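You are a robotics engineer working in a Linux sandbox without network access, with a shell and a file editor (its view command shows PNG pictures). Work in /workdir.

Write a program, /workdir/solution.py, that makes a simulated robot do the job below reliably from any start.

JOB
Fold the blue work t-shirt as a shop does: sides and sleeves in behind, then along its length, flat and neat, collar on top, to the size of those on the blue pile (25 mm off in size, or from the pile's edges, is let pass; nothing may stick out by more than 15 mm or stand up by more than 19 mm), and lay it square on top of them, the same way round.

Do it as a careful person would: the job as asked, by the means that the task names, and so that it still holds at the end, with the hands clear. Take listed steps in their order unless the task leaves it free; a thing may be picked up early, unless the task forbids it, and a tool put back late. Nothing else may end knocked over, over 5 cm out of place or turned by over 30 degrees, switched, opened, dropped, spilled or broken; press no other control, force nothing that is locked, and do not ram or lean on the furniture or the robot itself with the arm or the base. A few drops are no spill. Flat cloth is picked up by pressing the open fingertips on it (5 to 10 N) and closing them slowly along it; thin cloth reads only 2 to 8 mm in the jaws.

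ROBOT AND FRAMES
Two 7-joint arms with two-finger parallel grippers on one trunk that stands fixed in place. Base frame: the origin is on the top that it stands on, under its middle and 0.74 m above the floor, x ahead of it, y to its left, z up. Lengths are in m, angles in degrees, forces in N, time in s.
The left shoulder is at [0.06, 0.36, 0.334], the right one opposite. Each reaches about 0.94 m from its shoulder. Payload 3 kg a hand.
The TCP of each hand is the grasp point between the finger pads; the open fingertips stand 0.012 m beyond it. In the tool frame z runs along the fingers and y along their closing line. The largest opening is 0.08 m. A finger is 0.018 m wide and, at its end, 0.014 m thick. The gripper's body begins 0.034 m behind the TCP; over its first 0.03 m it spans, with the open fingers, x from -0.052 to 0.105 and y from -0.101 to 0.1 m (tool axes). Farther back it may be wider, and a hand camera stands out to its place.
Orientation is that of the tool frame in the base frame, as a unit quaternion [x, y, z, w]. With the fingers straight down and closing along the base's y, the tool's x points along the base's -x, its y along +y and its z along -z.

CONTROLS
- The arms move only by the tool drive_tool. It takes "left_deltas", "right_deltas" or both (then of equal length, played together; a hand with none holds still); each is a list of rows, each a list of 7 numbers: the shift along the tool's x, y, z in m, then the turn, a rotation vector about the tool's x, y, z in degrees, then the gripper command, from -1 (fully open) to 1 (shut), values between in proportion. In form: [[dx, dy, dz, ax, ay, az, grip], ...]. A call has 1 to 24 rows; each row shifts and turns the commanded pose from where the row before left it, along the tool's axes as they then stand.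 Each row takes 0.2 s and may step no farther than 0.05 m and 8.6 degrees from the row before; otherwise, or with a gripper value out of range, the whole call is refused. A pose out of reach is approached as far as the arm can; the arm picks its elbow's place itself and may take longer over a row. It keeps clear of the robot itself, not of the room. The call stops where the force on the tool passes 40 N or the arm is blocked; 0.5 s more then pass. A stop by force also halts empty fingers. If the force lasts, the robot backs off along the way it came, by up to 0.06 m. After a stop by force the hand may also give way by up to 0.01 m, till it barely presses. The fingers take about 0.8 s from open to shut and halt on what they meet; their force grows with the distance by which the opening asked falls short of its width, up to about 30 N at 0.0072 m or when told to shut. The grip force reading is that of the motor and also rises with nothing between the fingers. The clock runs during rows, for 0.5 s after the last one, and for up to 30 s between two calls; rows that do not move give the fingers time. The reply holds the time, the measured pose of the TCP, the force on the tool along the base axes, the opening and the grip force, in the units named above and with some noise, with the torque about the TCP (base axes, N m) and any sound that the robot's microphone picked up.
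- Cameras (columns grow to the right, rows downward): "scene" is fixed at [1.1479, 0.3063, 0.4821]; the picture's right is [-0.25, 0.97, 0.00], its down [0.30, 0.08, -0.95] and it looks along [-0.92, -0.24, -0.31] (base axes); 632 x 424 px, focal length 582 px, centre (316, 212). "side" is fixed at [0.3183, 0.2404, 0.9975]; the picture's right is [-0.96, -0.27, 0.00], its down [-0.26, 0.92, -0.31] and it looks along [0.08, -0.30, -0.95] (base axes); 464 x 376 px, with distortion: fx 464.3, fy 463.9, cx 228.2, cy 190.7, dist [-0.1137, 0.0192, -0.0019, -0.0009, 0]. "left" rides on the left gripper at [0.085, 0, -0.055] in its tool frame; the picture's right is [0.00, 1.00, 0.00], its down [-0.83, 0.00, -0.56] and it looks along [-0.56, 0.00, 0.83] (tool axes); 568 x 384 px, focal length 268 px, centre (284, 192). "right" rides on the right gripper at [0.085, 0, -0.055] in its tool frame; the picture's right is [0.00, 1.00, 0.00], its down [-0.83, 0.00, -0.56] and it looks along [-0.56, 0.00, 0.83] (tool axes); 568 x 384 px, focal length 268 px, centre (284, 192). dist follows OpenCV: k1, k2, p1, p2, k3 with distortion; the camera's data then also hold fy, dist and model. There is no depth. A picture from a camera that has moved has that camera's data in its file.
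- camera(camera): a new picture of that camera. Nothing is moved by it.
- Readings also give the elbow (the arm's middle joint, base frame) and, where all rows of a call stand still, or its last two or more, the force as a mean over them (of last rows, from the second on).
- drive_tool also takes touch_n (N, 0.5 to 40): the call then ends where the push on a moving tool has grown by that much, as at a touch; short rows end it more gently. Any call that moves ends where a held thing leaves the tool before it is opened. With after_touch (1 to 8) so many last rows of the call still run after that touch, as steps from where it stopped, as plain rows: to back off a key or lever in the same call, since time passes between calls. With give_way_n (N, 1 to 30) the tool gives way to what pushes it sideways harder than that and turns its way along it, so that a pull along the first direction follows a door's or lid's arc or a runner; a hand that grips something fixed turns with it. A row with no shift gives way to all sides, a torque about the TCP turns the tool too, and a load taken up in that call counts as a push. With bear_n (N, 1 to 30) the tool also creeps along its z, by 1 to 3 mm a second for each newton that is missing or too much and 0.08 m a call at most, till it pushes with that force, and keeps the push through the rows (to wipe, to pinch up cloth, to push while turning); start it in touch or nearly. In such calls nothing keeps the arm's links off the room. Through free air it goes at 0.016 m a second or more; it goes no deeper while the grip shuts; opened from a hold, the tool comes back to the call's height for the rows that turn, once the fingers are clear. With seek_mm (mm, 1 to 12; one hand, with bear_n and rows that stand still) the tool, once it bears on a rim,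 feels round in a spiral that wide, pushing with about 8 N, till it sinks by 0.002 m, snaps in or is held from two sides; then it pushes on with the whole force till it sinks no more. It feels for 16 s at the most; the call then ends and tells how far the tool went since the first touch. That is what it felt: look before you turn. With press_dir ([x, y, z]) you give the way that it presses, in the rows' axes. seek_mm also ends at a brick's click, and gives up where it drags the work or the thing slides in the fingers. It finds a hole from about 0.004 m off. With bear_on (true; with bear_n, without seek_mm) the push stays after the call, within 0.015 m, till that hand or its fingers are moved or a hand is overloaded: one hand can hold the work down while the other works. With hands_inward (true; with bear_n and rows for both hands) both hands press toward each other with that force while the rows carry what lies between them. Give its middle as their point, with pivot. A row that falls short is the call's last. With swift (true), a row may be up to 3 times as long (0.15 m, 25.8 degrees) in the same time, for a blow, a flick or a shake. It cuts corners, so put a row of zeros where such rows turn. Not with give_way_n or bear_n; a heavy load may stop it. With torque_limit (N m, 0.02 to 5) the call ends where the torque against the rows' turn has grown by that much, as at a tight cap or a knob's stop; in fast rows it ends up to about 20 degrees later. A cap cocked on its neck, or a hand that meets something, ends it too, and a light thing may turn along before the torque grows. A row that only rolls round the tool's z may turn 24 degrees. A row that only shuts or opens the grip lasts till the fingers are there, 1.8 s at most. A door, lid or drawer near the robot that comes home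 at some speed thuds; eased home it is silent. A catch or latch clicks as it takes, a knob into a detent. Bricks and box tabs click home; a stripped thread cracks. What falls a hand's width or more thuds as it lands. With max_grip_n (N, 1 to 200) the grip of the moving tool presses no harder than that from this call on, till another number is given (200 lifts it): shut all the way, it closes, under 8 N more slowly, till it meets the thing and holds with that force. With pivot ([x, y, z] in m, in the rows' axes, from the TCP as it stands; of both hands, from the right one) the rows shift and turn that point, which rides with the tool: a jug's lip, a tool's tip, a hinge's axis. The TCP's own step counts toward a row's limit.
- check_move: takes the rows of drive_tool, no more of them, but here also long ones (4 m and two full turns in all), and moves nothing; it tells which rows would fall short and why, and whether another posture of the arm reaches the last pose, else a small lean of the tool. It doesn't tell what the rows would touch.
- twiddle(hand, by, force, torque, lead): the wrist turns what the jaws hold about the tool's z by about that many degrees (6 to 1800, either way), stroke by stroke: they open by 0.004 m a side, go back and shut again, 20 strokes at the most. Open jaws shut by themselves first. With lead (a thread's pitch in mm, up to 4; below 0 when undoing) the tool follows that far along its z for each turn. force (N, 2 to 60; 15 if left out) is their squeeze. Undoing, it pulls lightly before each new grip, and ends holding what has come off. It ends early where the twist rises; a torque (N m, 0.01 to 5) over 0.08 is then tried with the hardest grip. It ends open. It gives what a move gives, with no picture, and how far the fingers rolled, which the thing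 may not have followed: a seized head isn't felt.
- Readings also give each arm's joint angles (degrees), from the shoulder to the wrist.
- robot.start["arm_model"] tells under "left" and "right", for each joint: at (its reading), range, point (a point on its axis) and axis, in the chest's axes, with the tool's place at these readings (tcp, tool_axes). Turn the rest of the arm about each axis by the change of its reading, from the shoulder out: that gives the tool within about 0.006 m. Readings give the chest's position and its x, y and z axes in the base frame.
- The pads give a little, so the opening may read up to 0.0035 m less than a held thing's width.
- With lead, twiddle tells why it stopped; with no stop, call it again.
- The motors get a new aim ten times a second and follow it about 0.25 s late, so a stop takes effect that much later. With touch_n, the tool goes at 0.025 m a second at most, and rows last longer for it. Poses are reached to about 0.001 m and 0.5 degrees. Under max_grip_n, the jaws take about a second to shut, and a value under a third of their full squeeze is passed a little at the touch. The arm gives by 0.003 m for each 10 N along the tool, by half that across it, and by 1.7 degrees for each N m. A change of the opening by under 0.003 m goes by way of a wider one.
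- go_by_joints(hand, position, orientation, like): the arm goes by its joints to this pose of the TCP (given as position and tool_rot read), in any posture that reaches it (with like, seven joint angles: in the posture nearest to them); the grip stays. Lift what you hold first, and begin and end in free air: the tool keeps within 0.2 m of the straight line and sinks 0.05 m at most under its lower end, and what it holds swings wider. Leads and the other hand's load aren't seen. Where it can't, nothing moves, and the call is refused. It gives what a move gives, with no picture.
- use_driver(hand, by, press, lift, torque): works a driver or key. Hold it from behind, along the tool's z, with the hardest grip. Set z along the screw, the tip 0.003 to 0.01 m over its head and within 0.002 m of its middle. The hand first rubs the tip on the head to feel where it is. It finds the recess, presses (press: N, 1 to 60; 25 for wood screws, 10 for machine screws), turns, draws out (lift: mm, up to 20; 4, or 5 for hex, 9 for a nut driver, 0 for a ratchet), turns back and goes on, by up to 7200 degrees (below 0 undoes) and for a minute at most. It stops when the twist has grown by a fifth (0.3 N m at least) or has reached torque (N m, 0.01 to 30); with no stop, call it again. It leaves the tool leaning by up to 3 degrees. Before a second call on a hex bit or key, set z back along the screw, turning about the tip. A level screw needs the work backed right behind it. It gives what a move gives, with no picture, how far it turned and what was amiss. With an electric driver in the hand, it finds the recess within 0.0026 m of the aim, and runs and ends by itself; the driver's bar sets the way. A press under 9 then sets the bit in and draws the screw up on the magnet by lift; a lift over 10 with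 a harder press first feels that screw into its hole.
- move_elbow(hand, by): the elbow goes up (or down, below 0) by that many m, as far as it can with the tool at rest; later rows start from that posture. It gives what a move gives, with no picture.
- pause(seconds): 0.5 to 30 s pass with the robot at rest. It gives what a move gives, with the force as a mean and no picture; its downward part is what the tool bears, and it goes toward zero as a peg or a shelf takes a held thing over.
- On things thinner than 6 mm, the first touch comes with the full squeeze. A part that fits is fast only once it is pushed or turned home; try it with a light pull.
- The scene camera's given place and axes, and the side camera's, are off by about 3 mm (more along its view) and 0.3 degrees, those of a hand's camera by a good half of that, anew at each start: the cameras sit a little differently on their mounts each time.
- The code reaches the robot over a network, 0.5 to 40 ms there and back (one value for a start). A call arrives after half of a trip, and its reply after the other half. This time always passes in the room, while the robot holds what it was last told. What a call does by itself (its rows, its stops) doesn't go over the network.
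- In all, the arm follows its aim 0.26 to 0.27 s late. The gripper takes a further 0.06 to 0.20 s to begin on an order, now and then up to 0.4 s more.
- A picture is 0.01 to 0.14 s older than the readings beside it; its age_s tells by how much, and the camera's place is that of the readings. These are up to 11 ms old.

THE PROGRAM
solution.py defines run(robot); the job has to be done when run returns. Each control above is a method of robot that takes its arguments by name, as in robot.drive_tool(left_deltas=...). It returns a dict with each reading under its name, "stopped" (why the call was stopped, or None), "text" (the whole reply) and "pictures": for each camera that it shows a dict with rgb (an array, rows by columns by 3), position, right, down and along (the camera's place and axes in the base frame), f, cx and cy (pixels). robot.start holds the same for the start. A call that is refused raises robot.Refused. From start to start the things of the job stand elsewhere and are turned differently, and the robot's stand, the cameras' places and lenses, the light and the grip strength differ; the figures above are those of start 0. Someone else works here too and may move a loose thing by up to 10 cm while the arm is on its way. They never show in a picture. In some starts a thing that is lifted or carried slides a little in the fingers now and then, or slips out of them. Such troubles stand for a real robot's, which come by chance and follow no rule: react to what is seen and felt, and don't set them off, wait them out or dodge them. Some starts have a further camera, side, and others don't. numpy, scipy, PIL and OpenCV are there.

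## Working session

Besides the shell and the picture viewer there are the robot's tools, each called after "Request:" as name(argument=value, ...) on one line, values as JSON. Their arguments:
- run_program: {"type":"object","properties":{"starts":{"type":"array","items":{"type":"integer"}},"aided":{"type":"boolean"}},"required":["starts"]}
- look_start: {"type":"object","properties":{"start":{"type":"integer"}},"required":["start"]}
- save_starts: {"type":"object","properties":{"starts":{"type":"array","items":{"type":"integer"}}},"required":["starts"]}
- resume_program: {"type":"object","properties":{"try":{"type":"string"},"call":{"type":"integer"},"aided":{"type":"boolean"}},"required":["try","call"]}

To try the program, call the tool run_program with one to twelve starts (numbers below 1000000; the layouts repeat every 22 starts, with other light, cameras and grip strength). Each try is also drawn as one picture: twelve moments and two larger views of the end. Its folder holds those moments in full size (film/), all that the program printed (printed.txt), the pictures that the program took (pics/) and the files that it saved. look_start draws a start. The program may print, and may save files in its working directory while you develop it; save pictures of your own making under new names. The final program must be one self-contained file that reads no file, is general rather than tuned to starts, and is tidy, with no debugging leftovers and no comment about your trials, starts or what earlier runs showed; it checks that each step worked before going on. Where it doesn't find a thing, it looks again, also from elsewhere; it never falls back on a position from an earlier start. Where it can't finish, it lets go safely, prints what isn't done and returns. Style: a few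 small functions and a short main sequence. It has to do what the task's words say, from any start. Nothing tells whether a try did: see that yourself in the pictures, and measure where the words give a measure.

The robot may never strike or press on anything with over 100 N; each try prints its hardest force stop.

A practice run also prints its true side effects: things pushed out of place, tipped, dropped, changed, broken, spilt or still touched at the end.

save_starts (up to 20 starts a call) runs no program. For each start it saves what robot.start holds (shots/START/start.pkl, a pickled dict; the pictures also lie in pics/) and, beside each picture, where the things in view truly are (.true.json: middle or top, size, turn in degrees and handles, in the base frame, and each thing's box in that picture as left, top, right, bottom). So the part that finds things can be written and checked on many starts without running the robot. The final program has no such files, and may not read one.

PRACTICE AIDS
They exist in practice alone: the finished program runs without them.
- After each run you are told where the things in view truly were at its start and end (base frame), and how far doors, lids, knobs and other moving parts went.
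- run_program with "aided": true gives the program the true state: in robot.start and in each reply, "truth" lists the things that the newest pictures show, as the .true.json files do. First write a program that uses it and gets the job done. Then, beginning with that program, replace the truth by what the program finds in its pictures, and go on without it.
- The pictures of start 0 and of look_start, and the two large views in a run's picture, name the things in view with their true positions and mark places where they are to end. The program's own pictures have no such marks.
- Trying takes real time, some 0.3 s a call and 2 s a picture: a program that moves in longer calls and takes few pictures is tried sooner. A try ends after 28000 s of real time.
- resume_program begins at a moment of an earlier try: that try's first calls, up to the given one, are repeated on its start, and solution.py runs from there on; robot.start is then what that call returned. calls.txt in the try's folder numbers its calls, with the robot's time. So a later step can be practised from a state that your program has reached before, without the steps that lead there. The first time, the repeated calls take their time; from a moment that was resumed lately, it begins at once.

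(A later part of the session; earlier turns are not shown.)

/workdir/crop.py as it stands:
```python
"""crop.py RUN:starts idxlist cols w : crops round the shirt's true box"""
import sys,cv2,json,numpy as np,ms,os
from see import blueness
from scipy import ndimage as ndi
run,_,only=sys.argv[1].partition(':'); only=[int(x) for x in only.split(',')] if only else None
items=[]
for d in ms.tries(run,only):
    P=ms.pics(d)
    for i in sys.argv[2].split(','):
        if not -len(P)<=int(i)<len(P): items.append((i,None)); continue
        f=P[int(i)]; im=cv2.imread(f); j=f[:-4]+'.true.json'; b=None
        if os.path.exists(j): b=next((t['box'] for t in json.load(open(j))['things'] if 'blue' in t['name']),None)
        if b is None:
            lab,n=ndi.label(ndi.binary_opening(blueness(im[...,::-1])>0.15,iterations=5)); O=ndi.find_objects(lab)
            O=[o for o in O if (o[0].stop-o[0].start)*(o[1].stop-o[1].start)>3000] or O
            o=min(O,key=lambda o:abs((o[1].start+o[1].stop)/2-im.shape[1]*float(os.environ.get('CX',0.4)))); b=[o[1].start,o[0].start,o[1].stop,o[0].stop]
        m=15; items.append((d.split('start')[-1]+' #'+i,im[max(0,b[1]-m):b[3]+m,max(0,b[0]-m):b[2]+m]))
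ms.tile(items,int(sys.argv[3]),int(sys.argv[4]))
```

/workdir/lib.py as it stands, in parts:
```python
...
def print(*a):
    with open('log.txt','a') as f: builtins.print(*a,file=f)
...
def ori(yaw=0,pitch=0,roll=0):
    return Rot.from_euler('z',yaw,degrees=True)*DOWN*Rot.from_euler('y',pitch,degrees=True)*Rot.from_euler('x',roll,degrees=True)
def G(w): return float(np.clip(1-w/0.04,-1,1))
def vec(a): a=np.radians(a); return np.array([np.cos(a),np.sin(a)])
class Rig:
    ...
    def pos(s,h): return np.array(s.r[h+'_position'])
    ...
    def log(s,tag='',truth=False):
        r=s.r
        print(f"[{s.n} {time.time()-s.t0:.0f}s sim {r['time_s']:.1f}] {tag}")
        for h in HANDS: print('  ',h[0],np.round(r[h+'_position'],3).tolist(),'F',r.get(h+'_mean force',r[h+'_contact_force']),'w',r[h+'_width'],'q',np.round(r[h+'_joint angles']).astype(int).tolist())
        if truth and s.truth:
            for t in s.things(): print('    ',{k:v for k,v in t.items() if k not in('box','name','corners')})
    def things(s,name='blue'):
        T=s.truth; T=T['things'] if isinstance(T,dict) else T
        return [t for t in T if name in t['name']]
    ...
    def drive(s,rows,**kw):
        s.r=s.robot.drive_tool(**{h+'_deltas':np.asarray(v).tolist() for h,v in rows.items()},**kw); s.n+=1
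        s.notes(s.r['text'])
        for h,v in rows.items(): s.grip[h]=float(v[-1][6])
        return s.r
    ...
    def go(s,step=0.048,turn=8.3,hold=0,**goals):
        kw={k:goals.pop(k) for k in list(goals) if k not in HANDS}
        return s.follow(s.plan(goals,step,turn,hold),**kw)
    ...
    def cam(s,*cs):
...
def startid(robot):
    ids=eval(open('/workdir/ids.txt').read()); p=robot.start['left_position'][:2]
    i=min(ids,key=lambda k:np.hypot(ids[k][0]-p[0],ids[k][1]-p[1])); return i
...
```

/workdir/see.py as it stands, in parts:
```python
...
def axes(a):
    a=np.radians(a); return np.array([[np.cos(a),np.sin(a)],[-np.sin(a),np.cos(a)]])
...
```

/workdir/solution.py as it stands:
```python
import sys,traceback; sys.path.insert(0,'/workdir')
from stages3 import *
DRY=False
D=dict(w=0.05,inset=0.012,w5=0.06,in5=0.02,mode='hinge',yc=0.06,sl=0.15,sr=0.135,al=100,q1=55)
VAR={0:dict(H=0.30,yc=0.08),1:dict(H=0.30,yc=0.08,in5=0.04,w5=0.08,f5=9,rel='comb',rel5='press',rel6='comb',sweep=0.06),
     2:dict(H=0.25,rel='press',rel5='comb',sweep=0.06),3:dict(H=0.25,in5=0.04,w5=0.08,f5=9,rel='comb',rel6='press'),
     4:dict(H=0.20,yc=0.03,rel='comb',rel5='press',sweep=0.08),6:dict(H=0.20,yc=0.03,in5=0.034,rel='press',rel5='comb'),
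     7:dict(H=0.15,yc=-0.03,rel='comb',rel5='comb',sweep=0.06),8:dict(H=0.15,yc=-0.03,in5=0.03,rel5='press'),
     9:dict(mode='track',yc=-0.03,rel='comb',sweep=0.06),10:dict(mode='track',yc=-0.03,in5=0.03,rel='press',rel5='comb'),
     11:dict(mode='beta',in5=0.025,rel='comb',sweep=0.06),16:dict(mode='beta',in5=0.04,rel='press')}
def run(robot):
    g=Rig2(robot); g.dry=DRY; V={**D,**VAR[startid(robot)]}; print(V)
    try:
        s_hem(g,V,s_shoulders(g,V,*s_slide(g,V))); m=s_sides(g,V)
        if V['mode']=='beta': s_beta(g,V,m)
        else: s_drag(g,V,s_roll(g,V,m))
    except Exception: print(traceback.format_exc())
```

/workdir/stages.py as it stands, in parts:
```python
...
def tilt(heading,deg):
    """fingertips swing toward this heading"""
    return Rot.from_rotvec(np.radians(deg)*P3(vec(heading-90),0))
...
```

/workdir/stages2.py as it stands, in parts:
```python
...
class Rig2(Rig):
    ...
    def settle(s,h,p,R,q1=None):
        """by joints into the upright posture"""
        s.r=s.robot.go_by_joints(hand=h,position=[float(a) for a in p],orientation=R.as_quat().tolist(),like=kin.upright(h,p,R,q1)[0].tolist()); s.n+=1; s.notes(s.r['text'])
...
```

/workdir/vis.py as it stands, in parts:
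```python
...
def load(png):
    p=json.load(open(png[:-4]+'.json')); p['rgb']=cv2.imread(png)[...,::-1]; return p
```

View /workdir/pics/a.png

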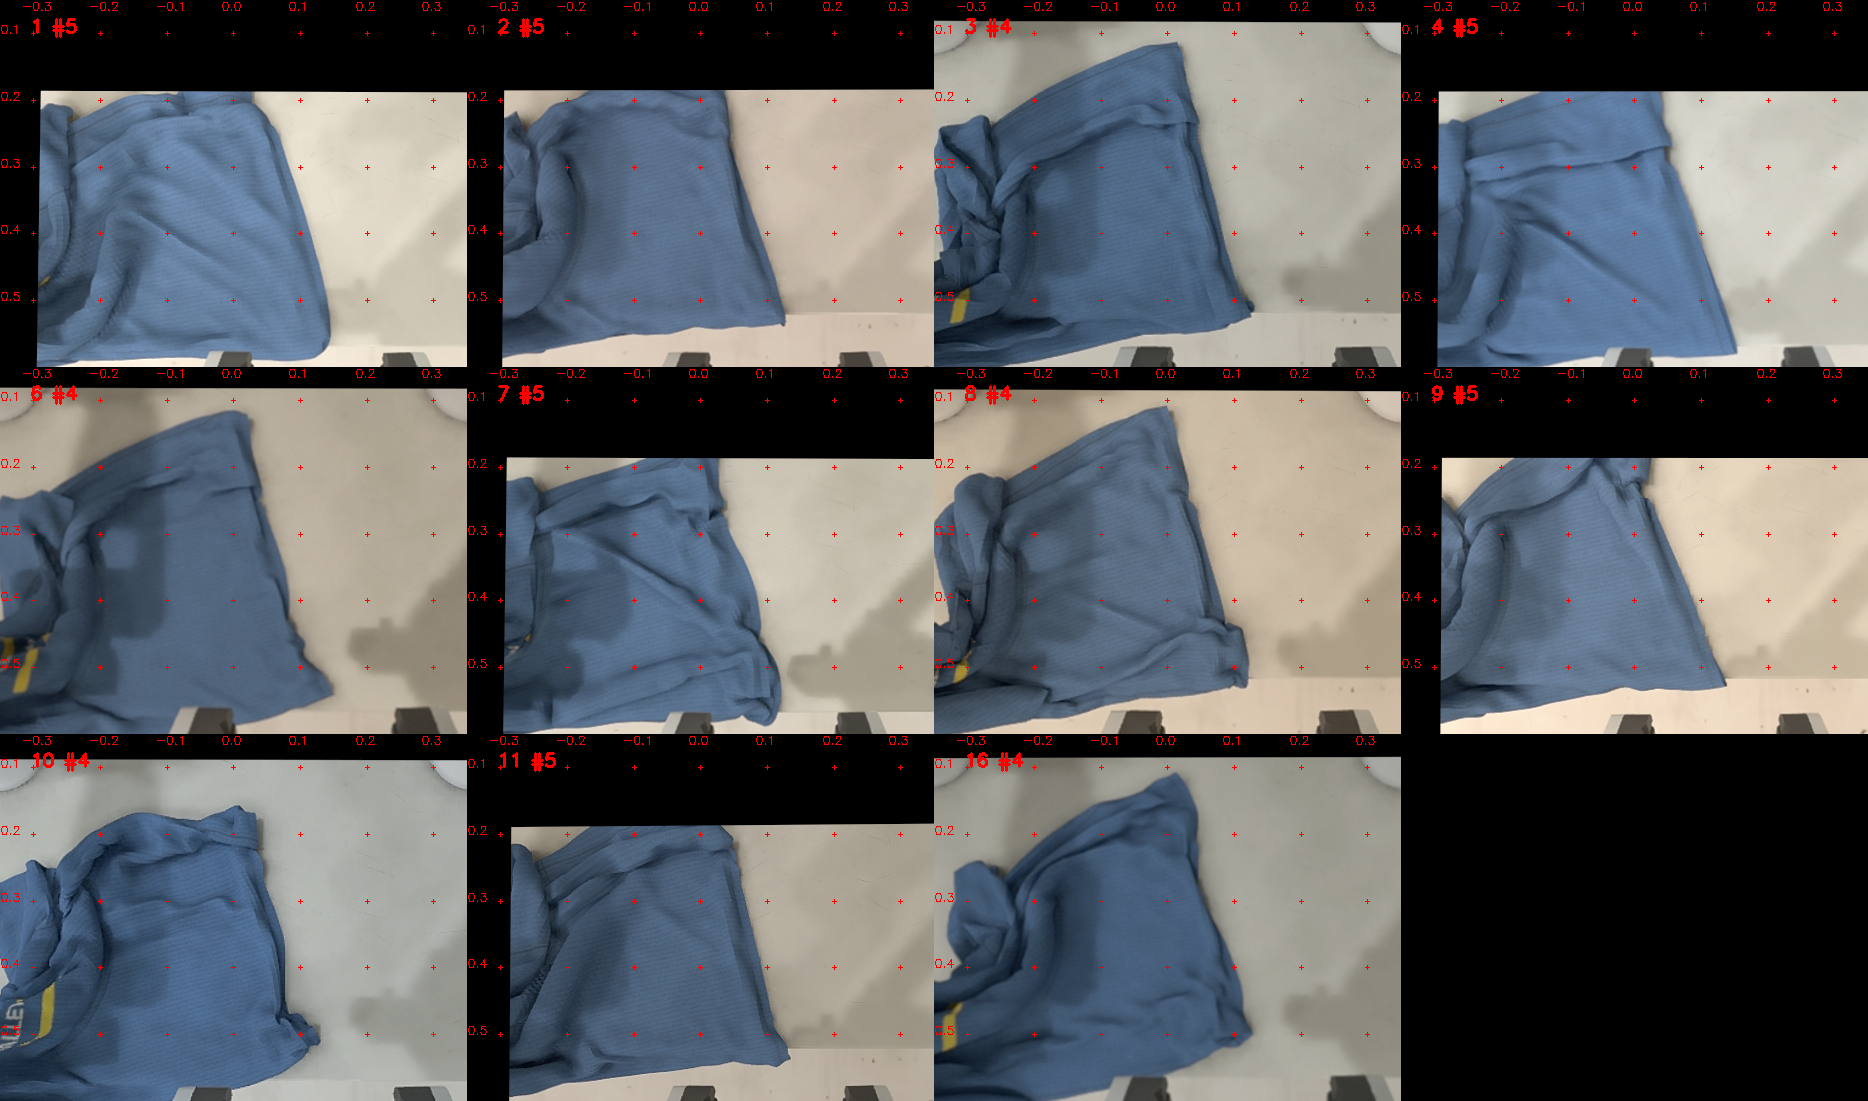

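```bash
cd /workdir && sed -n 10,26p runs/016_start0/log.txt; for s in 1 2 3 4 6 7 8 9 10 11 16; do grep -A2 '\] hang\|\] laid' runs/016_start$s/log.txt | grep -o 'F \[[^]]*\]' | tr '\n' ' '; echo; done; for s in 1 3 4 6 7 8 9 10; do grep -A2 '\] top\|\] down' runs/016_start$s/log.txt | grep -o 'F \[[^]]*\]' | tr '\n' ' '; echo; done
```

```text
   r [0.259, -0.131, 0.016] F [-1.3, 0.0, 4.8] w 0.0001 q [47, 18, -8, 166, -39, -4, 42]
  pic 1 right 0.058 [[0.315, -0.234, 0.002], [0.446, 0.165, 0.002], [0.493, 0.16, 0.027], [0.29, -0.165, 0.004]] [0.24, 0.111, 0.002]
collar [0.22894819 0.11898206] -34.0 0.0017643656573202097
{'left': array([0.35344997, 0.21593724]), 'right': array([ 0.18910576, -0.01698331])}
[13 367s sim 28.6] pinch
   l [0.354, 0.216, 0.014] F [-0.15, -0.86, 5.18] w 0.0059 q [32, 19, 4, 162, 42, -2, -130]
   r [0.189, -0.016, 0.014] F [-0.16, -0.56, 6.06] w 0.0039 q [49, 21, 10, 155, -46, 5, 48]
[14 487s sim 34.0] hang
   l [0.184, 0.024, 0.687] F [0.23, 0.17, -0.77] w 0.0033 q [34, -25, 22, 87, 10, 117, 69]
   r [0.46, 0.074, 0.688] F [-0.37, 0.35, -0.65] w 0.0043 q [33, 0, 3, 76, 36, 84, -151]
  pic 2 scene 0.705 [[0.52, 0.079, 0.039], [0.145, 0.08, 0.051], [0.166, -0.025, 0.484], [0.47, 0.053, 0.466]] [0.336, 0.034, 0.673]
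    ! 16 stopped in row 7 (left hand): the force on the tool passed its limit at 40 N (the readings are from after the stop); the commanded pose is now the measured one
[16 552s sim 35.8] stopped
   l [0.203, -0.105, 0.547] F [1.2, 0.6, -1.0] w 0.0033 q [34, -26, 30, 113, 17, 75, 70]
   r [0.482, -0.048, 0.542] F [-0.9, 0.2, 0.4] w 0.0041 q [28, -12, 0, 106, 27, 78, -167]
Traceback (most recent call last):
  File "solution.py", line 14, in run
F [0.1, 0.11, -0.7] F [-0.86, 0.06, -0.82] F [0.7, -0.6, -0.4] F [-0.8, 0.2, -0.4] 
F [0.47, 0.03, -0.97] F [-0.81, -0.16, -0.37] F [1.2, 0.0, -0.1] F [-1.5, -0.1, -0.6] 
F [0.95, 0.2, -1.05] F [-0.77, -0.51, -0.5] F [1.1, 0.1, -1.0] F [0.5, -0.1, 0.3] 
F [0.66, 0.09, -0.81] F [-0.42, -0.1, -0.24] F [0.4, 0.4, -0.2] F [0.2, 0.0, -1.1] 
F [0.4, -0.12, -0.34] F [-0.74, 0.09, -0.41] F [1.4, -0.1, -0.2] F [-1.2, 0.7, -0.5] 
F [0.58, -0.34, -0.64] F [-0.56, 0.04, -0.53] F [0.5, 0.3, -0.6] F [-0.5, 0.6, -0.8] 
F [0.33, 0.08, -0.53] F [-0.84, -0.16, -0.63] F [-0.2, 0.4, -1.1] F [-0.9, 0.5, -1.1] 
F [0.53, 0.05, -0.64] F [-0.62, -0.11, -0.43] F [0.9, 0.2, 0.0] F [-1.1, -0.9, -0.1] 
F [0.7, 0.17, -0.6] F [-0.9, -0.46, -0.8] F [1.2, 0.0, -0.1] F [-0.7, 0.1, 0.2] 
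F [0.44, -0.05, -0.6] F [-0.59, -0.36, -0.14] F [0.1, 0.6, -1.0] F [-1.2, -0.1, -0.7] 
F [0.1, 0.1, -0.5] F [-0.55, 0.08, -0.64] F [1.1, 0.4, 0.5] F [-0.8, -0.3, -1.1] 
F [-1.1, -3.0, 0.4] F [-0.5, 2.6, 1.8] F [1.0, -0.2, -0.8] F [0.5, -1.1, -0.1] F [-0.6, 0.6, -0.3] F [0.5, -1.5, 0.3] 
F [-0.7, -5.0, -1.0] F [-0.1, 4.1, 0.3] F [-0.3, 0.1, -0.8] F [0.2, 0.2, -0.9] F [0.9, 0.4, 0.8] F [-0.6, -1.1, 0.8] 
F [0.7, -4.5, 1.0] F [-0.8, 3.7, 0.6] F [0.3, 0.4, -0.4] F [1.0, 0.1, -0.9] F [-0.3, -0.2, 0.1] F [0.0, -0.7, 1.0] 
F [-1.2, -5.9, -0.4] F [-1.3, 4.2, 1.9] F [0.1, -0.8, 0.3] F [0.6, 0.5, -0.3] F [-0.4, -0.1, 0.2] F [0.2, -0.2, 0.3] 
F [0.3, -6.4, -0.5] F [-1.2, 6.3, 2.2] F [0.1, 0.6, 0.3] F [0.7, 0.8, -1.1] F [0.3, 0.5, -0.3] F [0.7, -0.8, -0.7] 
F [-1.0, -3.9, 0.6] F [-0.8, 5.1, 1.2] F [0.4, -0.5, 0.0] F [0.5, 0.6, -1.4] F [-0.8, -0.4, -0.5] F [-0.3, -0.2, -0.4] 
F [-0.6, -4.5, 0.9] F [0.6, 2.9, 0.2] F [-0.4, -1.8, 6.2] F [0.3, -0.9, 4.1] 
F [-0.3, -5.8, 0.8] F [-0.8, 5.5, -0.1] F [-0.2, -1.0, 3.0] F [-0.7, -1.8, 1.9] 
```

View /workdir/runs/016_start0/film.png

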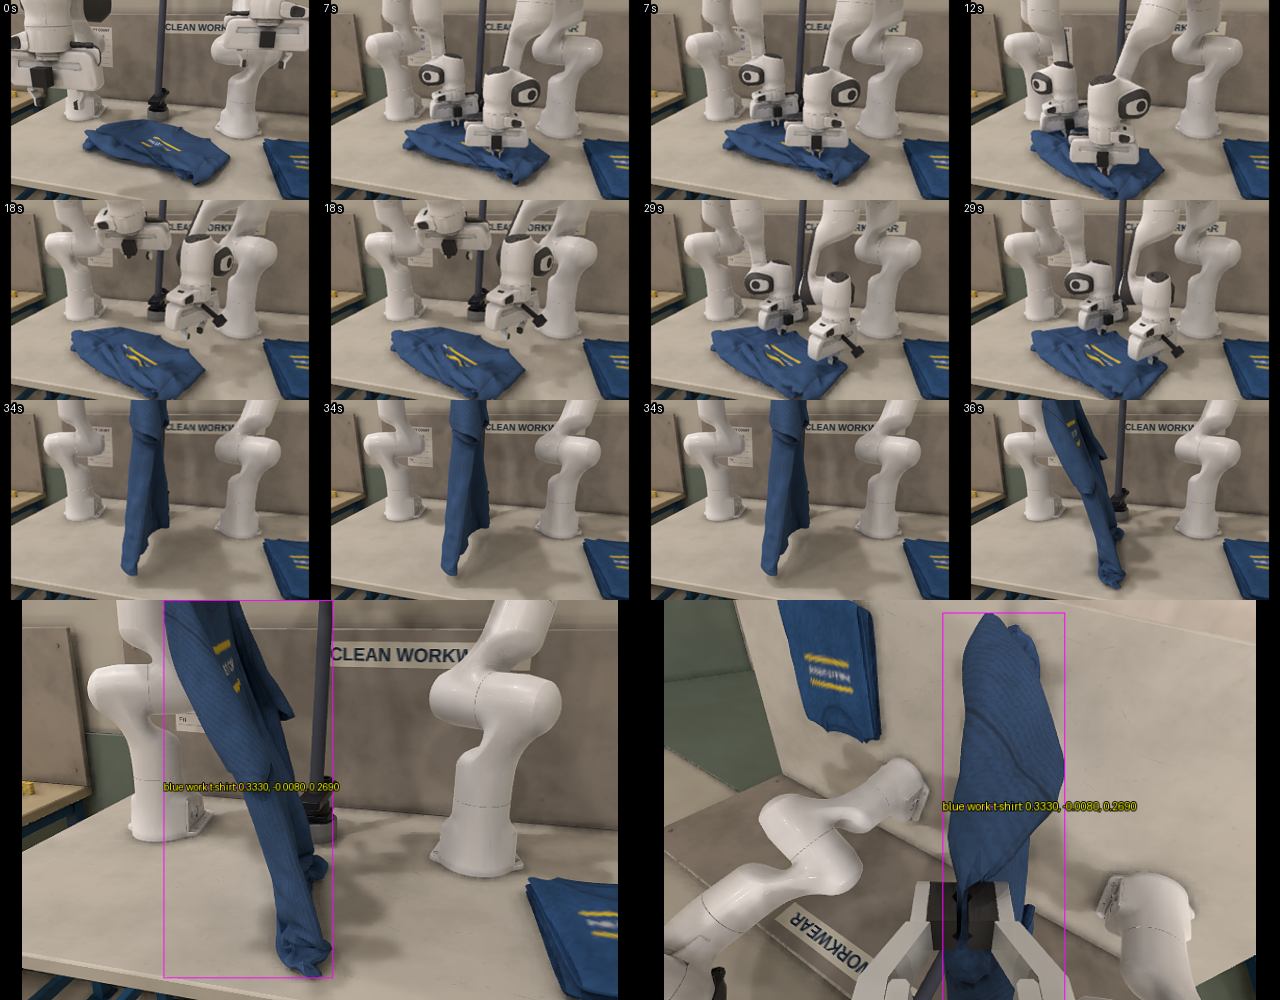

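```bash
cd /workdir && ls -d runs/011_*; for d in runs/011_*; do echo $d; head -1 $d/log.txt | cut -c1-200; grep '  pic' $d/log.txt | awk '{printf "%s:%s:%s ", $2,$3,$4}'; echo; grep -A2 '\] pinch' $d/log.txt | grep -o 'w [0-9.]*' | tr '\n' ' '; echo; done
```

```text
runs/011_start0
runs/011_start1
runs/011_start10
runs/011_start11
runs/011_start16
runs/011_start2
runs/011_start3
runs/011_start4
runs/011_start6
runs/011_start7
runs/011_start8
runs/011_start9
runs/011_start0
{'w': 0.05, 'inset': 0.012, 'type': 'R', 'w5': 0.06, 'in5': 0.02, 'w6': 0.06, 'in6': 0.015}
0:left:0.058 1:right:0.058 2:right:0.058 3:scene:0.692 4:scene:0.293 5:right:0.183 6:scene:0.558 7:scene:0.277 8:right:0.035 9:scene:0.035 10:left: 11:right:0.033 12:scene:0.246 13:scene:0.078 14:left:0.078 15:scene:0.078 16:left:0.071 17:scene:0.485 18:scene:0.479 19:scene:0.462 20:left: 21:scene:0.168 
w 0.0042 w 0.0044 w 0.0038 w 0.0062 w 0.0074 w 0.0065 w 0.0102 w 0.0405 
runs/011_start1
{'w': 0.05, 'inset': 0.012, 'type': 'E', 'w5': 0.06, 'in5': 0.02, 'w6': 0.06, 'in6': 0.015, 'beta': 35}
0:left:0.058 1:right:0.058 2:right:0.057 3:scene:0.703 4:scene:0.296 5:right:0.184 6:scene:0.549 7:scene:0.275 8:right:0.029 9:scene:0.029 10:left: 11:right:0.034 12:scene:0.428 13:scene:0.068 14:left:0.066 15:scene:0.066 16:left:0.064 17:scene:0.484 18:scene:0.473 19:scene:0.467 20:left: 21:scene:0.141 
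w 0.0034 w 0.0024 w 0.0034 w 0.0031 w 0.0056 w 0.0041 w 0.0064 w 0.0402 
runs/011_start10
{'w': 0.05, 'inset': 0.012, 'type': 'R', 'w5': 0.05, 'in5': 0.02, 'w6': 0.06, 'in6': 0.015, 'sr': 0.18, 'xl': 0.48, 'dx': -0.02}
0:left:0.058 1:right:0.058 2:right:0.057 3:scene:0.335 4:scene:0.338 5:right:0.184 6:scene:0.555 7:scene:0.282 8:right:0.047 9:scene:0.047 10:left: 11:right:0.05 12:scene:0.418 13:scene:0.087 14:left:0.089 15:scene:0.089 16:left:0.087 17:scene:0.487 18:scene:0.47 19:scene:0.146 20:left: 21:scene:0.146 
w 0.0035 w 0.0026 w 0.0032 w 0.0063 w 0.0027 w 0.0049 w 0.0033 w 0.0405 
runs/011_start11
{'w': 0.05, 'inset': 0.012, 'type': 'R', 'w5': 0.06, 'in5': 0.02, 'w6': 0.04, 'in6': 0.015, 'beta': 50, 'fs': 5, 'T': 8, 'h': 0.24}
0:left:0.058 1:right:0.058 2:right:0.059 3:scene:0.71 4:scene:0.306 5:right:0.181 6:scene:0.547 7:scene:0.25 8:right:0.027 9:scene:0.027 10:left: 11:right:0.036 12:scene:0.423 13:scene:0.421 14:left:0.137 15:scene:0.137 16:left:0.139 17:scene:0.476 18:scene:0.47 19:scene:0.466 20:left: 21:scene:0.141 
w 0.0036 w 0.0027 w 0.0031 w 0.0034 w 0.0068 w 0.0052 w 0.0055 w 0.0399 
runs/011_start16
{'w': 0.05, 'inset': 0.012, 'type': 'R', 'w5': 0.06, 'in5': 0.02, 'w6': 0.08, 'in6': 0.03, 'beta': 70, 'sr': 0.18}
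0:left:0.058 1:right:0.058 2:right:0.056 3:scene:0.358 4:scene:0.361 5:right:0.184 6:scene:0.552 7:scene:0.285 8:right:0.04 9:scene:0.04 10:left: 11:right:0.039 12:scene:0.424 13:scene:0.411 14:left:0.098 15:scene:0.098 16:left:0.091 17:scene:0.512 18:scene:0.494 19:scene:0.485 20:left: 21:scene:0.188 
w 0.0036 w 0.0038 w 0.0036 w 0.0039 w 0.0024 w 0.0051 w 0.0093 w 0.0397 
runs/011_start2
{'w': 0.05, 'inset': 0.012, 'type': 'R', 'w5': 0.08, 'in5': 0.02, 'w6': 0.06, 'in6': 0.015, 'beta': 70, 'pl': [0.24, 0.11]}
0:left:0.058 1:right:0.058 2:right:0.056 3:scene:0.709 4:scene:0.304 5:right:0.184 6:scene:0.557 7:scene:0.294 8:right:0.04 9:scene:0.04 10:left: 11:right:0.039 12:scene:0.428 13:scene:0.426 14:left:0.086 15:scene:0.086 16:left:0.083 17:scene:0.476 18:scene:0.464 19:scene:0.457 20:left: 21:scene:0.136 
w 0.0036 w 0.0025 w 0.0037 w 0.0045 w 0.0072 w 0.0065 w 0.0034 w 0.0401 
runs/011_start3
{'w': 0.05, 'inset': 0.012, 'type': 'E', 'w5': 0.08, 'in5': 0.03, 'w6': 0.06, 'in6': 0.015, 'sr': 0.18}
0:left:0.058 1:right:0.058 2:right:0.058 3:scene:0.689 4:scene:0.289 5:right:0.184 6:scene:0.551 7:scene:0.283 8:right:0.037 9:scene:0.037 10:left: 11:right:0.038 12:scene:0.428 13:scene:0.066 14:left:0.064 15:scene:0.064 16:left:0.061 17:scene:0.486 18:scene:0.476 19:scene:0.469 20:left: 21:scene:0.149 
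w 0.0039 w 0.0036 w 0.0039 w 0.0047 w 0.0103 w 0.0035 w 0.0043 w 0.0407 
runs/011_start4
{'w': 0.05, 'inset': 0.012, 'type': 'R', 'w5': 0.04, 'in5': 0.012, 'w6': 0.06, 'in6': 0.015, 'beta': 35, 'h': 0.24}
0:left:0.058 1:right:0.058 2:right:0.058 3:scene:0.702 4:scene:0.298 5:right:0.186 6:scene:0.545 7:scene:0.252 8:right:0.026 9:scene:0.026 10:left: 11:right:0.03 12:scene:0.409 13:scene:0.051 14:left:0.05 15:scene:0.05 16:left:0.049 17:scene:0.489 18:scene:0.468 19:scene:0.112 20:left: 21:scene:0.112 
w 0.0038 w 0.0025 w 0.0036 w 0.0039 w 0.0039 w 0.0041 w 0.0037 w 0.0399 
runs/011_start6
{'w': 0.05, 'inset': 0.012, 'type': 'R', 'w5': 0.06, 'in5': 0.02, 'w6': 0.06, 'in6': 0.015, 'beta': 35, 'sr': 0.18, 'pe': 30, 'f5': 9}
0:left:0.058 1:right:0.058 2:right:0.057 3:scene:0.394 4:scene:0.399 5:right:0.184 6:scene:0.551 7:scene:0.281 8:right:0.035 9:scene:0.035 10:left: 11:right:0.033 12:scene:0.425 13:scene:0.412 14:left:0.117 15:scene:0.117 16:left:0.107 17:scene:0.492 18:scene:0.485 19:scene:0.483 20:left: 21:scene:0.195 
w 0.0033 w 0.0023 w 0.0029 w 0.0042 w 0.0062 w 0.006 w 0.0041 w 0.0407 
runs/011_start7
{'w': 0.06, 'inset': 0.005, 'type': 'E', 'w5': 0.06, 'in5': 0.012, 'w6': 0.06, 'in6': 0.015, 'vs': 0.022}
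0:left:0.058 1:right:0.058 2:right:0.057 3:scene:0.691 4:scene:0.282 5:right:0.184 6:scene:0.551 7:scene:0.283 8:right:0.034 9:scene:0.034 10:left: 11:right:0.034 12:scene:0.423 13:scene:0.062 14:left:0.058 15:scene:0.058 16:left:0.058 17:scene:0.482 18:scene:0.474 19:scene:0.473 20:left: 21:scene:0.148 
w 0.003 w 0.0051 w 0.0027 w 0.0053 w 0.0042 w 0.0045 w 0.0066 w 0.0408 
runs/011_start8
{'w': 0.05, 'inset': 0.012, 'type': 'R', 'w5': 0.06, 'in5': 0.03, 'w6': 0.06, 'in6': 0.015, 'beta': 20, 'y0': -0.24}
0:left:0.058 1:right:0.058 2:right:0.058 3:scene:0.699 4:scene:0.295 5:right:0.186 6:scene:0.55 7:scene:0.278 8:right:0.042 9:scene:0.042 10:left: 11:right:0.037 12:scene:0.422 13:scene:0.419 14:left:0.144 15:scene:0.144 16:left:0.114 17:scene:0.474 18:scene:0.454 19:scene:0.442 20:left: 21:scene:0.144 
w 0.0034 w 0.0025 w 0.0033 w 0.0048 w 0.0058 w 0.0072 w 0.006 w 0.0398 
runs/011_start9
{'w': 0.06, 'inset': 0.012, 'type': 'E', 'w5': 0.06, 'in5': 0.02, 'w6': 0.06, 'in6': 0.015, 'beta': 35, 'pe': 30}
0:left:0.058 1:right:0.058 2:right:0.058 3:scene:0.701 4:scene:0.297 5:right:0.185 6:scene:0.556 7:scene:0.276 8:right:0.037 9:scene:0.037 10:left: 11:right:0.036 12:scene:0.429 13:scene:0.07 14:left:0.061 15:scene:0.061 16:left:0.061 17:scene:0.479 18:scene:0.475 19:scene:0.472 20:left: 21:scene:0.151 
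w 0.0034 w 0.0043 w 0.0034 w 0.0058 w 0.0073 w 0.0052 w 0.0077 w 0.04 
```

```bash
cd /workdir && python3 crop.py 11:1,3,4,7,9,11 8,12,13,14 8 240
```

```text
(no output)
```

View /workdir/pics/s.png

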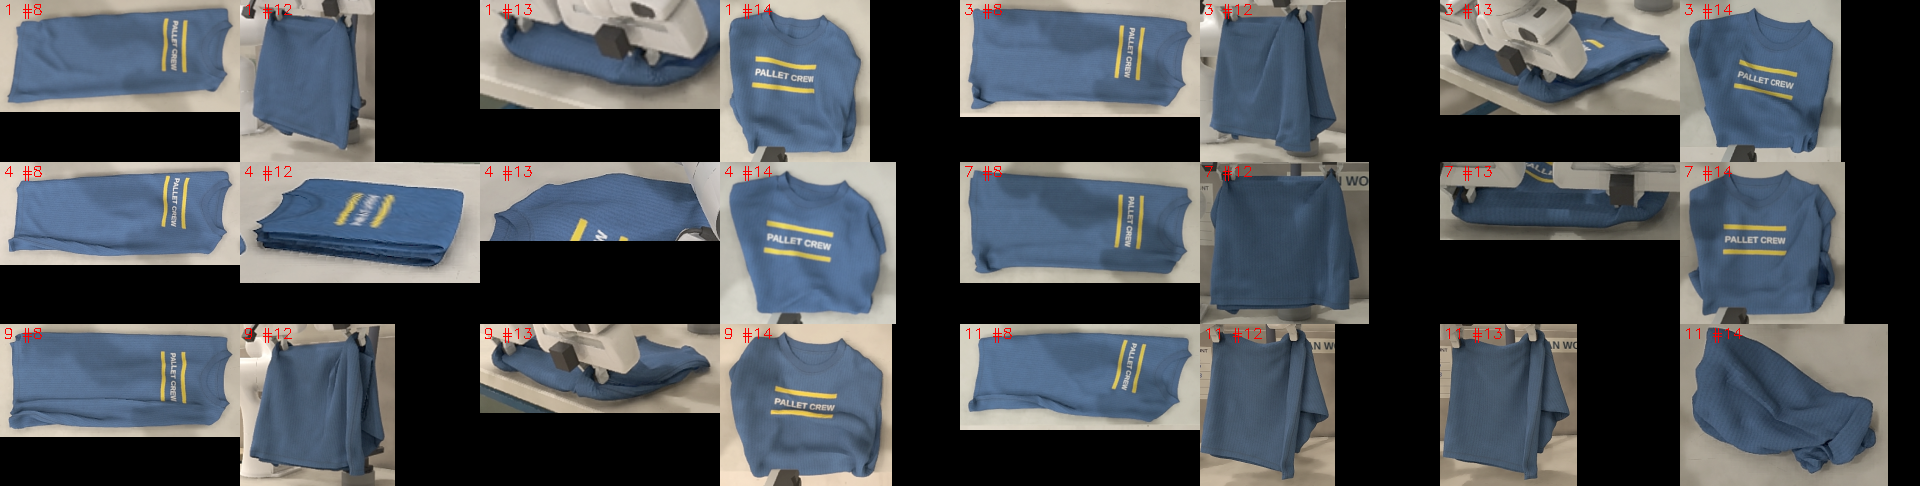

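```bash
cd /workdir && python3 - <<'E'
import json,glob
for s in range(22):
    for f in sorted(glob.glob(f'shots/{s}/pics/*.true.json')):
        T=[t for t in json.load(open(f))['things'] if 'folded' in t['name']]
        if len(T)==2:
            print(s,[(t['centre'],t['yaw']) for t in T]); break
print(T[0])
E
cat > exp14.py <<'E'
import sys,traceback; sys.path.insert(0,'/workdir')
from stages3 import *
VAR={0:dict(side=0,s=0.11,R=None,w=0),1:dict(side=90,s=0.15,R=None,w=0),2:dict(side=0,s=0.0,R=None,w=0.08),3:dict(side=0,s=0.08,R=0.3,w=0.08),
     4:dict(side=90,s=0.12,R=0.15,w=0.08),6:dict(side=0,s=0.09,R=0.15,w=0.08),7:dict(side=0,s=0.05,R=None,w=0),8:dict(side=90,s=0.12,R=0.3,w=0.08),9:dict(press=8),10:dict(press=3)}
def pile(g):
    p=g.cam('left'); T=g.things('folded'); print('pile',[(t['centre'],t['yaw']) for t in T]); return T
def run(robot):
    g=Rig2(robot); V=VAR[startid(robot)]; print(V)
    try:
        g.settle('left',[0.36,0.65,0.42],LOOK); T=pile(g); c=np.array(T[-1]['centre'][:2]); a=T[-1]['yaw']-90
        if 'press' in V:
            g.go(left=[(P3(c+[0.05,0.05],0.15),ori(0),-1),(P3(c+[0.05,0.05],0.06),)]); g.drive({'left':[[0,0,0.005,0,0,0,-1]]*5},touch_n=2); g.log('touch')
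            g.go(step=0.015,bear_n=V['press'],left=(g.pos('left')+[0,0.08,0],)); g.log('dragged'); g.go(left=[(g.pos('left')+[0,0,0.08],),([0.36,0.65,0.42],LOOK)]); pile(g); return
        half=0.186 if V['side']==0 else 0.143; sg=1 if V['side']==0 else -1
        b=a+V['side']; n=vec(b); t=vec(b+90)*sg; p=c+(half+0.012)*n+V['s']*t
        def at(p,b,z): return (P3(p,z),ori(b,-25) if 0 else tilt(b+180,25)*ori(b+180 if V['side']==0 else b-180),G(V['w']) if V['w'] else 1)
        g.settle('left',*at(p+0.05*n,b,0.15)[:2]); g.go(left=[at(p+0.04*n,b,0.1),at(p+0.04*n,b,0.02)]); g.log('down')
        for k in range(2):
            if V['R'] is None: W=[at(p-0.06*k*n,b,0.02),at(p-0.06*(k+1)*n,b,0.02)]
            else:
                o=c-V['R']*t; W=[at(o+(p-o)@axes(sg*d),b+sg*d,0.02) for d in np.linspace(20*k,20*k+20,5)]
            g.go(step=0.02,hold=0,left=W); g.log('pushed'); pile(g)
        g.go(left=[(g.pos('left')+P3(0.02*n,0.1),)]); g.settle('left',[0.36,0.65,0.42],LOOK); pile(g); g.cam('scene')
    except Exception: print(traceback.format_exc())
E
cp exp14.py solution.py; sed -n 1,200p fitk.py | head -80
```

```text
0 [([0.305, 0.6, 0.029], 96.0), ([0.291, 0.588, 0.009], 94.0)]
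1 [([0.267, 0.69, 0.029], 104.0), ([0.255, 0.679, 0.009], 101.0)]
2 [([0.201, 0.612, 0.029], 91.0), ([0.184, 0.607, 0.009], 88.0)]
3 [([0.234, 0.637, 0.029], 100.0), ([0.22, 0.622, 0.009], 98.0)]
4 [([0.314, 0.7, 0.029], 82.0), ([0.298, 0.701, 0.009], 79.0)]
6 [([0.306, 0.607, 0.029], 96.0), ([0.292, 0.595, 0.009], 93.0)]
7 [([0.258, 0.623, 0.029], 105.0), ([0.246, 0.613, 0.009], 102.0)]
8 [([0.289, 0.683, 0.029], 87.0), ([0.273, 0.684, 0.009], 84.0)]
9 [([0.235, 0.641, 0.029], 94.0), ([0.22, 0.632, 0.009], 92.0)]
10 [([0.257, 0.619, 0.029], 89.0), ([0.24, 0.617, 0.009], 87.0)]
11 [([0.202, 0.625, 0.029], 92.0), ([0.185, 0.619, 0.009], 89.0)]
12 [([0.337, 0.612, 0.029], 88.0), ([0.32, 0.611, 0.009], 86.0)]
13 [([0.333, 0.617, 0.029], 82.0), ([0.317, 0.618, 0.009], 79.0)]
14 [([0.303, 0.689, 0.029], 97.0), ([0.289, 0.676, 0.009], 95.0)]
15 [([0.226, 0.6, 0.029], 83.0), ([0.21, 0.602, 0.009], 81.0)]
16 [([0.317, 0.622, 0.029], 81.0), ([0.301, 0.622, 0.009], 78.0)]
18 [([0.257, 0.614, 0.029], 102.0), ([0.244, 0.6, 0.009], 99.0)]
19 [([0.3, 0.603, 0.029], 79.0), ([0.285, 0.601, 0.009], 77.0)]
20 [([0.286, 0.622, 0.029], 92.0), ([0.269, 0.616, 0.009], 89.0)]
21 [([0.287, 0.66, 0.029], 83.0), ([0.27, 0.661, 0.009], 80.0)]
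{'name': 'folded work t-shirt', 'centre': [0.287, 0.66, 0.029], 'size': [0.286, 0.372, 0.02], 'yaw': 83.0, 'tilt': 0, 'foot_top_z': [0.02, 0.039], 'box': [274, 0, 520, 110]}
"""fitk.py start pic : run solution.py on a kinematic model, print tight spots"""
import sys,re,os,numpy as np,kin,mock,lib
from scipy.spatial.transform import Rotation as Rot
H=('left','right')
class K(mock.Mock):
    def drive_tool(s,left_deltas=None,right_deltas=None,**kw):
        old=s.r; r=super().drive_tool(left_deltas,right_deltas,**kw); rows={'left':left_deltas,'right':right_deltas}
        st={h:[np.array(old[h+'_position']),Rot.from_quat(old[h+'_tool_rot']),np.array(old[h+'_joint angles'],float)] for h in H}; worst={}; E=0
        for i in range(len(left_deltas or right_deltas)):
            for h in H:
                if not rows[h]: continue
                a=rows[h][i]; p,R,q=st[h]; p=p+R.apply(a[:3]); R=R*Rot.from_rotvec(a[3:6],degrees=True); q2,e=kin.ik(h,q,p,R); E=max(E,e); st[h]=[p,R,q2]
            for k,v in kin.clear({h:st[h][2] for h in H}).items():
                if v[0]<worst.get(k,(9,))[0]: worst[k]=(*v,i)
        for h in H: r[h+'_joint angles']=st[h][2]
        bad={k:f'{v[0]:.3f} {v[1]} row{v[2]}' for k,v in worst.items() if v[0]<0.02}
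        if bad or E>0.002: lib.print('    ??',bad,'short %.3f'%E if E>0.002 else '',[np.round(st[h][0],2).tolist() for h in H if rows[h]])
        return r
    def go_by_joints(s,hand,position,orientation,like=None):
        r=super().go_by_joints(hand,position,orientation,like); r[hand+'_joint angles']=kin.ik(hand,like,np.array(position),Rot.from_quat(orientation),it=60)[0]
        bad={k:f'{v[0]:.3f} {v[1]}' for k,v in kin.clear({h:np.array(r[h+'_joint angles']) for h in H}).items() if v[0]<0.02}
        if bad: lib.print('    ?? joints',hand,bad)
        return r
import solution
i=int(sys.argv[1]); os.makedirs(f'runs/999_start{i}',exist_ok=True); pic=os.path.abspath(sys.argv[2] if len(sys.argv)>2 else f'runs/011_start{i}/pics/003_right.png'); m=K(i,pic)
os.chdir(f'runs/999_start{i}'); open('log.txt','w').close(); solution.run(m)
```

```bash
cd /workdir && sed -i "s/return (P3(p,z),ori(b,-25) if 0 else tilt(b+180,25)\*ori(b+180 if V\['side'\]==0 else b-180),/return (P3(p,z),ori(b,28),/" exp14.py && grep -n "def at" exp14.py && cp exp14.py solution.py
```

```text
16:        def at(p,b,z): return (P3(p,z),ori(b,28),G(V['w']) if V['w'] else 1)
```

Request:
run_program(starts=[0,1,2,3,4,6,7,8,9,10], aided=true)

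```text
start 0: the program ran to its end; ended at 8 s after 7 calls; force stops 1, the hardest at 40 N; side effects: crew pile was pushed out of place; crew pile is still touched; crew pile is still touched; picture: runs/017_start0/film.png
truly, at the start (base frame, m): blue work t-shirt middle [0.313, 0.057, 0.016], its own corners (two of the hem, then the upper outer ends) [[0.307, -0.207, 0.002], [0.347, 0.244, 0.002], [0.387, 0.236, 0.029], [0.187, -0.102, 0.001]], the middle of its top edge [0.14, 0.18, 0.002], 45% lying open; folded work t-shirt middle [0.305, 0.6, 0.029], turned 96.0 degrees; folded work t-shirt middle [0.291, 0.588, 0.009], turned 94.0 degrees
truly, at the end (base frame, m): blue work t-shirt middle [0.313, 0.057, 0.016], its own corners (two of the hem, then the upper outer ends) [[0.307, -0.207, 0.002], [0.347, 0.244, 0.002], [0.387, 0.236, 0.029], [0.187, -0.102, 0.001]], the middle of its top edge [0.14, 0.18, 0.002], 45% lying open; folded work t-shirt middle [0.246, 0.577, 0.028], turned 104.0 degrees; folded work t-shirt middle [0.241, 0.569, 0.009], turned 101.0 degrees

start 1: the program ran to its end; ended at 13 s after 12 calls; force stops 0; side effects: crew pile was pushed out of place; picture: runs/017_start1/film.png
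truly, at the start (base frame, m): blue work t-shirt middle [0.343, 0.13, 0.016], its own corners (two of the hem, then the upper outer ends) [[0.287, -0.128, 0.002], [0.412, 0.307, 0.002], [0.45, 0.292, 0.029], [0.19, -0.001, 0.001]], the middle of its top edge [0.197, 0.284, 0.002], 45% lying open; folded work t-shirt middle [0.267, 0.69, 0.029], turned 104.0 degrees; folded work t-shirt middle [0.255, 0.679, 0.009], turned 101.0 degrees
truly, at the end (base frame, m): blue work t-shirt middle [0.343, 0.13, 0.016], its own corners (two of the hem, then the upper outer ends) [[0.287, -0.128, 0.002], [0.412, 0.307, 0.002], [0.45, 0.292, 0.029], [0.19, -0.001, 0.001]], the middle of its top edge [0.197, 0.284, 0.002], 45% lying open; folded work t-shirt middle [0.245, 0.601, 0.029], turned 84.0 degrees; folded work t-shirt middle [0.235, 0.612, 0.009], turned 83.0 degrees

start 2: the program ran to its end; ended at 7 s after 5 calls; force stops 1, the hardest at 40 N; side effects: none; picture: runs/017_start2/film.png
truly, at the start (base frame, m): blue work t-shirt middle [0.349, 0.15, 0.016], its own corners (two of the hem, then the upper outer ends) [[0.364, -0.114, 0.002], [0.367, 0.339, 0.002], [0.408, 0.335, 0.029], [0.237, -0.018, 0.001]], the middle of its top edge [0.166, 0.258, 0.002], 45% lying open; folded work t-shirt middle [0.201, 0.612, 0.029], turned 91.0 degrees; folded work t-shirt middle [0.184, 0.607, 0.009], turned 88.0 degrees
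truly, at the end (base frame, m): blue work t-shirt middle [0.349, 0.15, 0.016], its own corners (two of the hem, then the upper outer ends) [[0.364, -0.114, 0.002], [0.367, 0.339, 0.002], [0.408, 0.335, 0.029], [0.237, -0.018, 0.001]], the middle of its top edge [0.166, 0.258, 0.002], 45% lying open; folded work t-shirt middle [0.141, 0.611, 0.009], turned 88.0 degrees; folded work t-shirt middle [0.147, 0.615, 0.029], turned 90.0 degrees

start 3: the program ran to its end; ended at 8 s after 5 calls; force stops 1, the hardest at 40 N; side effects: crew pile was pushed out of place; crew pile is still touched; picture: runs/017_start3/film.png
truly, at the start (base frame, m): blue work t-shirt middle [0.351, 0.114, 0.016], its own corners (two of the hem, then the upper outer ends) [[0.356, -0.15, 0.002], [0.377, 0.302, 0.002], [0.417, 0.297, 0.029], [0.232, -0.05, 0.001]], the middle of its top edge [0.173, 0.229, 0.002], 45% lying open; folded work t-shirt middle [0.234, 0.637, 0.029], turned 100.0 degrees; folded work t-shirt middle [0.22, 0.622, 0.009], turned 98.0 degrees
truly, at the end (base frame, m): blue work t-shirt middle [0.351, 0.114, 0.016], its own corners (two of the hem, then the upper outer ends) [[0.356, -0.15, 0.002], [0.377, 0.302, 0.002], [0.417, 0.297, 0.029], [0.232, -0.05, 0.001]], the middle of its top edge [0.173, 0.229, 0.002], 45% lying open; folded work t-shirt middle [0.16, 0.626, 0.009], turned 111.0 degrees; folded work t-shirt middle [0.145, 0.63, 0.03], turned 115.0 degrees

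start 4: the program ran to its end; ended at 10 s after 7 calls; force stops 1, the hardest at 40 N; side effects: crew pile was pushed out of place; picture: runs/017_start4/film.png
truly, at the start (base frame, m): blue work t-shirt middle [0.348, 0.133, 0.016], its own corners (two of the hem, then the upper outer ends) [[0.319, -0.129, 0.002], [0.399, 0.317, 0.002], [0.438, 0.306, 0.029], [0.209, -0.014, 0.001]], the middle of its top edge [0.187, 0.271, 0.002], 45% lying open; folded work t-shirt middle [0.314, 0.7, 0.029], turned 82.0 degrees; folded work t-shirt middle [0.298, 0.701, 0.009], turned 79.0 degrees
truly, at the end (base frame, m): blue work t-shirt middle [0.348, 0.133, 0.016], its own corners (two of the hem, then the upper outer ends) [[0.319, -0.129, 0.002], [0.399, 0.317, 0.002], [0.438, 0.306, 0.029], [0.209, -0.014, 0.001]], the middle of its top edge [0.187, 0.271, 0.002], 45% lying open; folded work t-shirt middle [0.285, 0.637, 0.029], turned 55.0 degrees; folded work t-shirt middle [0.278, 0.64, 0.009], turned 55.0 degrees

start 6: the program ran to its end; ended at 7 s after 5 calls; force stops 1, the hardest at 40 N; side effects: none; picture: runs/017_start6/film.png
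truly, at the start (base frame, m): blue work t-shirt middle [0.4, 0.058, 0.016], its own corners (two of the hem, then the upper outer ends) [[0.431, -0.204, 0.002], [0.407, 0.248, 0.002], [0.447, 0.246, 0.029], [0.298, -0.117, 0.001]], the middle of its top edge [0.211, 0.155, 0.002], 45% lying open; folded work t-shirt middle [0.306, 0.607, 0.029], turned 96.0 degrees; folded work t-shirt middle [0.292, 0.595, 0.009], turned 93.0 degrees
truly, at the end (base frame, m): blue work t-shirt middle [0.4, 0.058, 0.016], its own corners (two of the hem, then the upper outer ends) [[0.431, -0.204, 0.002], [0.407, 0.248, 0.002], [0.447, 0.246, 0.029], [0.298, -0.117, 0.001]], the middle of its top edge [0.211, 0.155, 0.002], 45% lying open; folded work t-shirt middle [0.287, 0.606, 0.029], turned 98.0 degrees; folded work t-shirt middle [0.282, 0.592, 0.009], turned 95.0 degrees

start 7: the program ran to its end; ended at 8 s after 5 calls; force stops 1, the hardest at 40 N; side effects: crew pile is still touched; crew pile is still touched; picture: runs/017_start7/film.png
truly, at the start (base frame, m): blue work t-shirt middle [0.356, 0.062, 0.016], its own corners (two of the hem, then the upper outer ends) [[0.352, -0.202, 0.002], [0.388, 0.249, 0.002], [0.428, 0.242, 0.029], [0.231, -0.097, 0.001]], the middle of its top edge [0.182, 0.184, 0.002], 45% lying open; folded work t-shirt middle [0.258, 0.623, 0.029], turned 105.0 degrees; folded work t-shirt middle [0.246, 0.613, 0.009], turned 102.0 degrees
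truly, at the end (base frame, m): blue work t-shirt middle [0.356, 0.062, 0.016], its own corners (two of the hem, then the upper outer ends) [[0.352, -0.202, 0.002], [0.388, 0.249, 0.002], [0.428, 0.242, 0.029], [0.231, -0.097, 0.001]], the middle of its top edge [0.182, 0.184, 0.002], 45% lying open; folded work t-shirt middle [0.204, 0.604, 0.009], turned 105.0 degrees; folded work t-shirt middle [0.204, 0.607, 0.03], turned 107.0 degrees

start 8: the program ran to its end; ended at 7 s after 5 calls; force stops 1, the hardest at 40 N; side effects: none; picture: runs/017_start8/film.png
truly, at the start (base frame, m): blue work t-shirt middle [0.357, 0.101, 0.016], its own corners (two of the hem, then the upper outer ends) [[0.377, -0.162, 0.002], [0.372, 0.29, 0.002], [0.412, 0.287, 0.029], [0.248, -0.069, 0.001]], the middle of its top edge [0.172, 0.206, 0.002], 45% lying open; folded work t-shirt middle [0.289, 0.683, 0.029], turned 87.0 degrees; folded work t-shirt middle [0.273, 0.684, 0.009], turned 84.0 degrees
truly, at the end (base frame, m): blue work t-shirt middle [0.357, 0.101, 0.016], its own corners (two of the hem, then the upper outer ends) [[0.377, -0.162, 0.002], [0.372, 0.29, 0.002], [0.412, 0.287, 0.029], [0.248, -0.069, 0.001]], the middle of its top edge [0.172, 0.206, 0.002], 45% lying open; folded work t-shirt middle [0.283, 0.662, 0.029], turned 81.0 degrees; folded work t-shirt middle [0.27, 0.671, 0.009], turned 80.0 degrees

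start 9: the program ran to its end; ended at 7 s after 5 calls; force stops 1, the hardest at 40 N; side effects: crew pile is still touched; picture: runs/017_start9/film.png
truly, at the start (base frame, m): blue work t-shirt middle [0.353, 0.101, 0.016], its own corners (two of the hem, then the upper outer ends) [[0.381, -0.161, 0.002], [0.362, 0.291, 0.002], [0.403, 0.289, 0.029], [0.248, -0.072, 0.001]], the middle of its top edge [0.165, 0.201, 0.002], 45% lying open; folded work t-shirt middle [0.235, 0.641, 0.029], turned 94.0 degrees; folded work t-shirt middle [0.22, 0.632, 0.009], turned 92.0 degrees
truly, at the end (base frame, m): blue work t-shirt middle [0.353, 0.101, 0.016], its own corners (two of the hem, then the upper outer ends) [[0.381, -0.161, 0.002], [0.362, 0.291, 0.002], [0.403, 0.289, 0.029], [0.248, -0.072, 0.001]], the middle of its top edge [0.165, 0.201, 0.002], 45% lying open; folded work t-shirt middle [0.235, 0.641, 0.029], turned 94.0 degrees; folded work t-shirt middle [0.22, 0.632, 0.009], turned 92.0 degrees

start 10: the program ran to its end; ended at 7 s after 5 calls; force stops 1, the hardest at 40 N; side effects: crew pile is still touched; picture: runs/017_start10/film.png
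truly, at the start (base frame, m): blue work t-shirt middle [0.36, 0.021, 0.016], its own corners (two of the hem, then the upper outer ends) [[0.341, -0.243, 0.002], [0.402, 0.206, 0.002], [0.442, 0.196, 0.029], [0.227, -0.132, 0.001]], the middle of its top edge [0.192, 0.151, 0.002], 45% lying open; folded work t-shirt middle [0.257, 0.619, 0.029], turned 89.0 degrees; folded work t-shirt middle [0.24, 0.617, 0.009], turned 87.0 degrees
truly, at the end (base frame, m): blue work t-shirt middle [0.36, 0.021, 0.016], its own corners (two of the hem, then the upper outer ends) [[0.341, -0.243, 0.002], [0.402, 0.206, 0.002], [0.442, 0.196, 0.029], [0.227, -0.132, 0.001]], the middle of its top edge [0.192, 0.151, 0.002], 45% lying open; folded work t-shirt middle [0.257, 0.62, 0.029], turned 89.0 degrees; folded work t-shirt middle [0.24, 0.617, 0.009], turned 87.0 degrees
```

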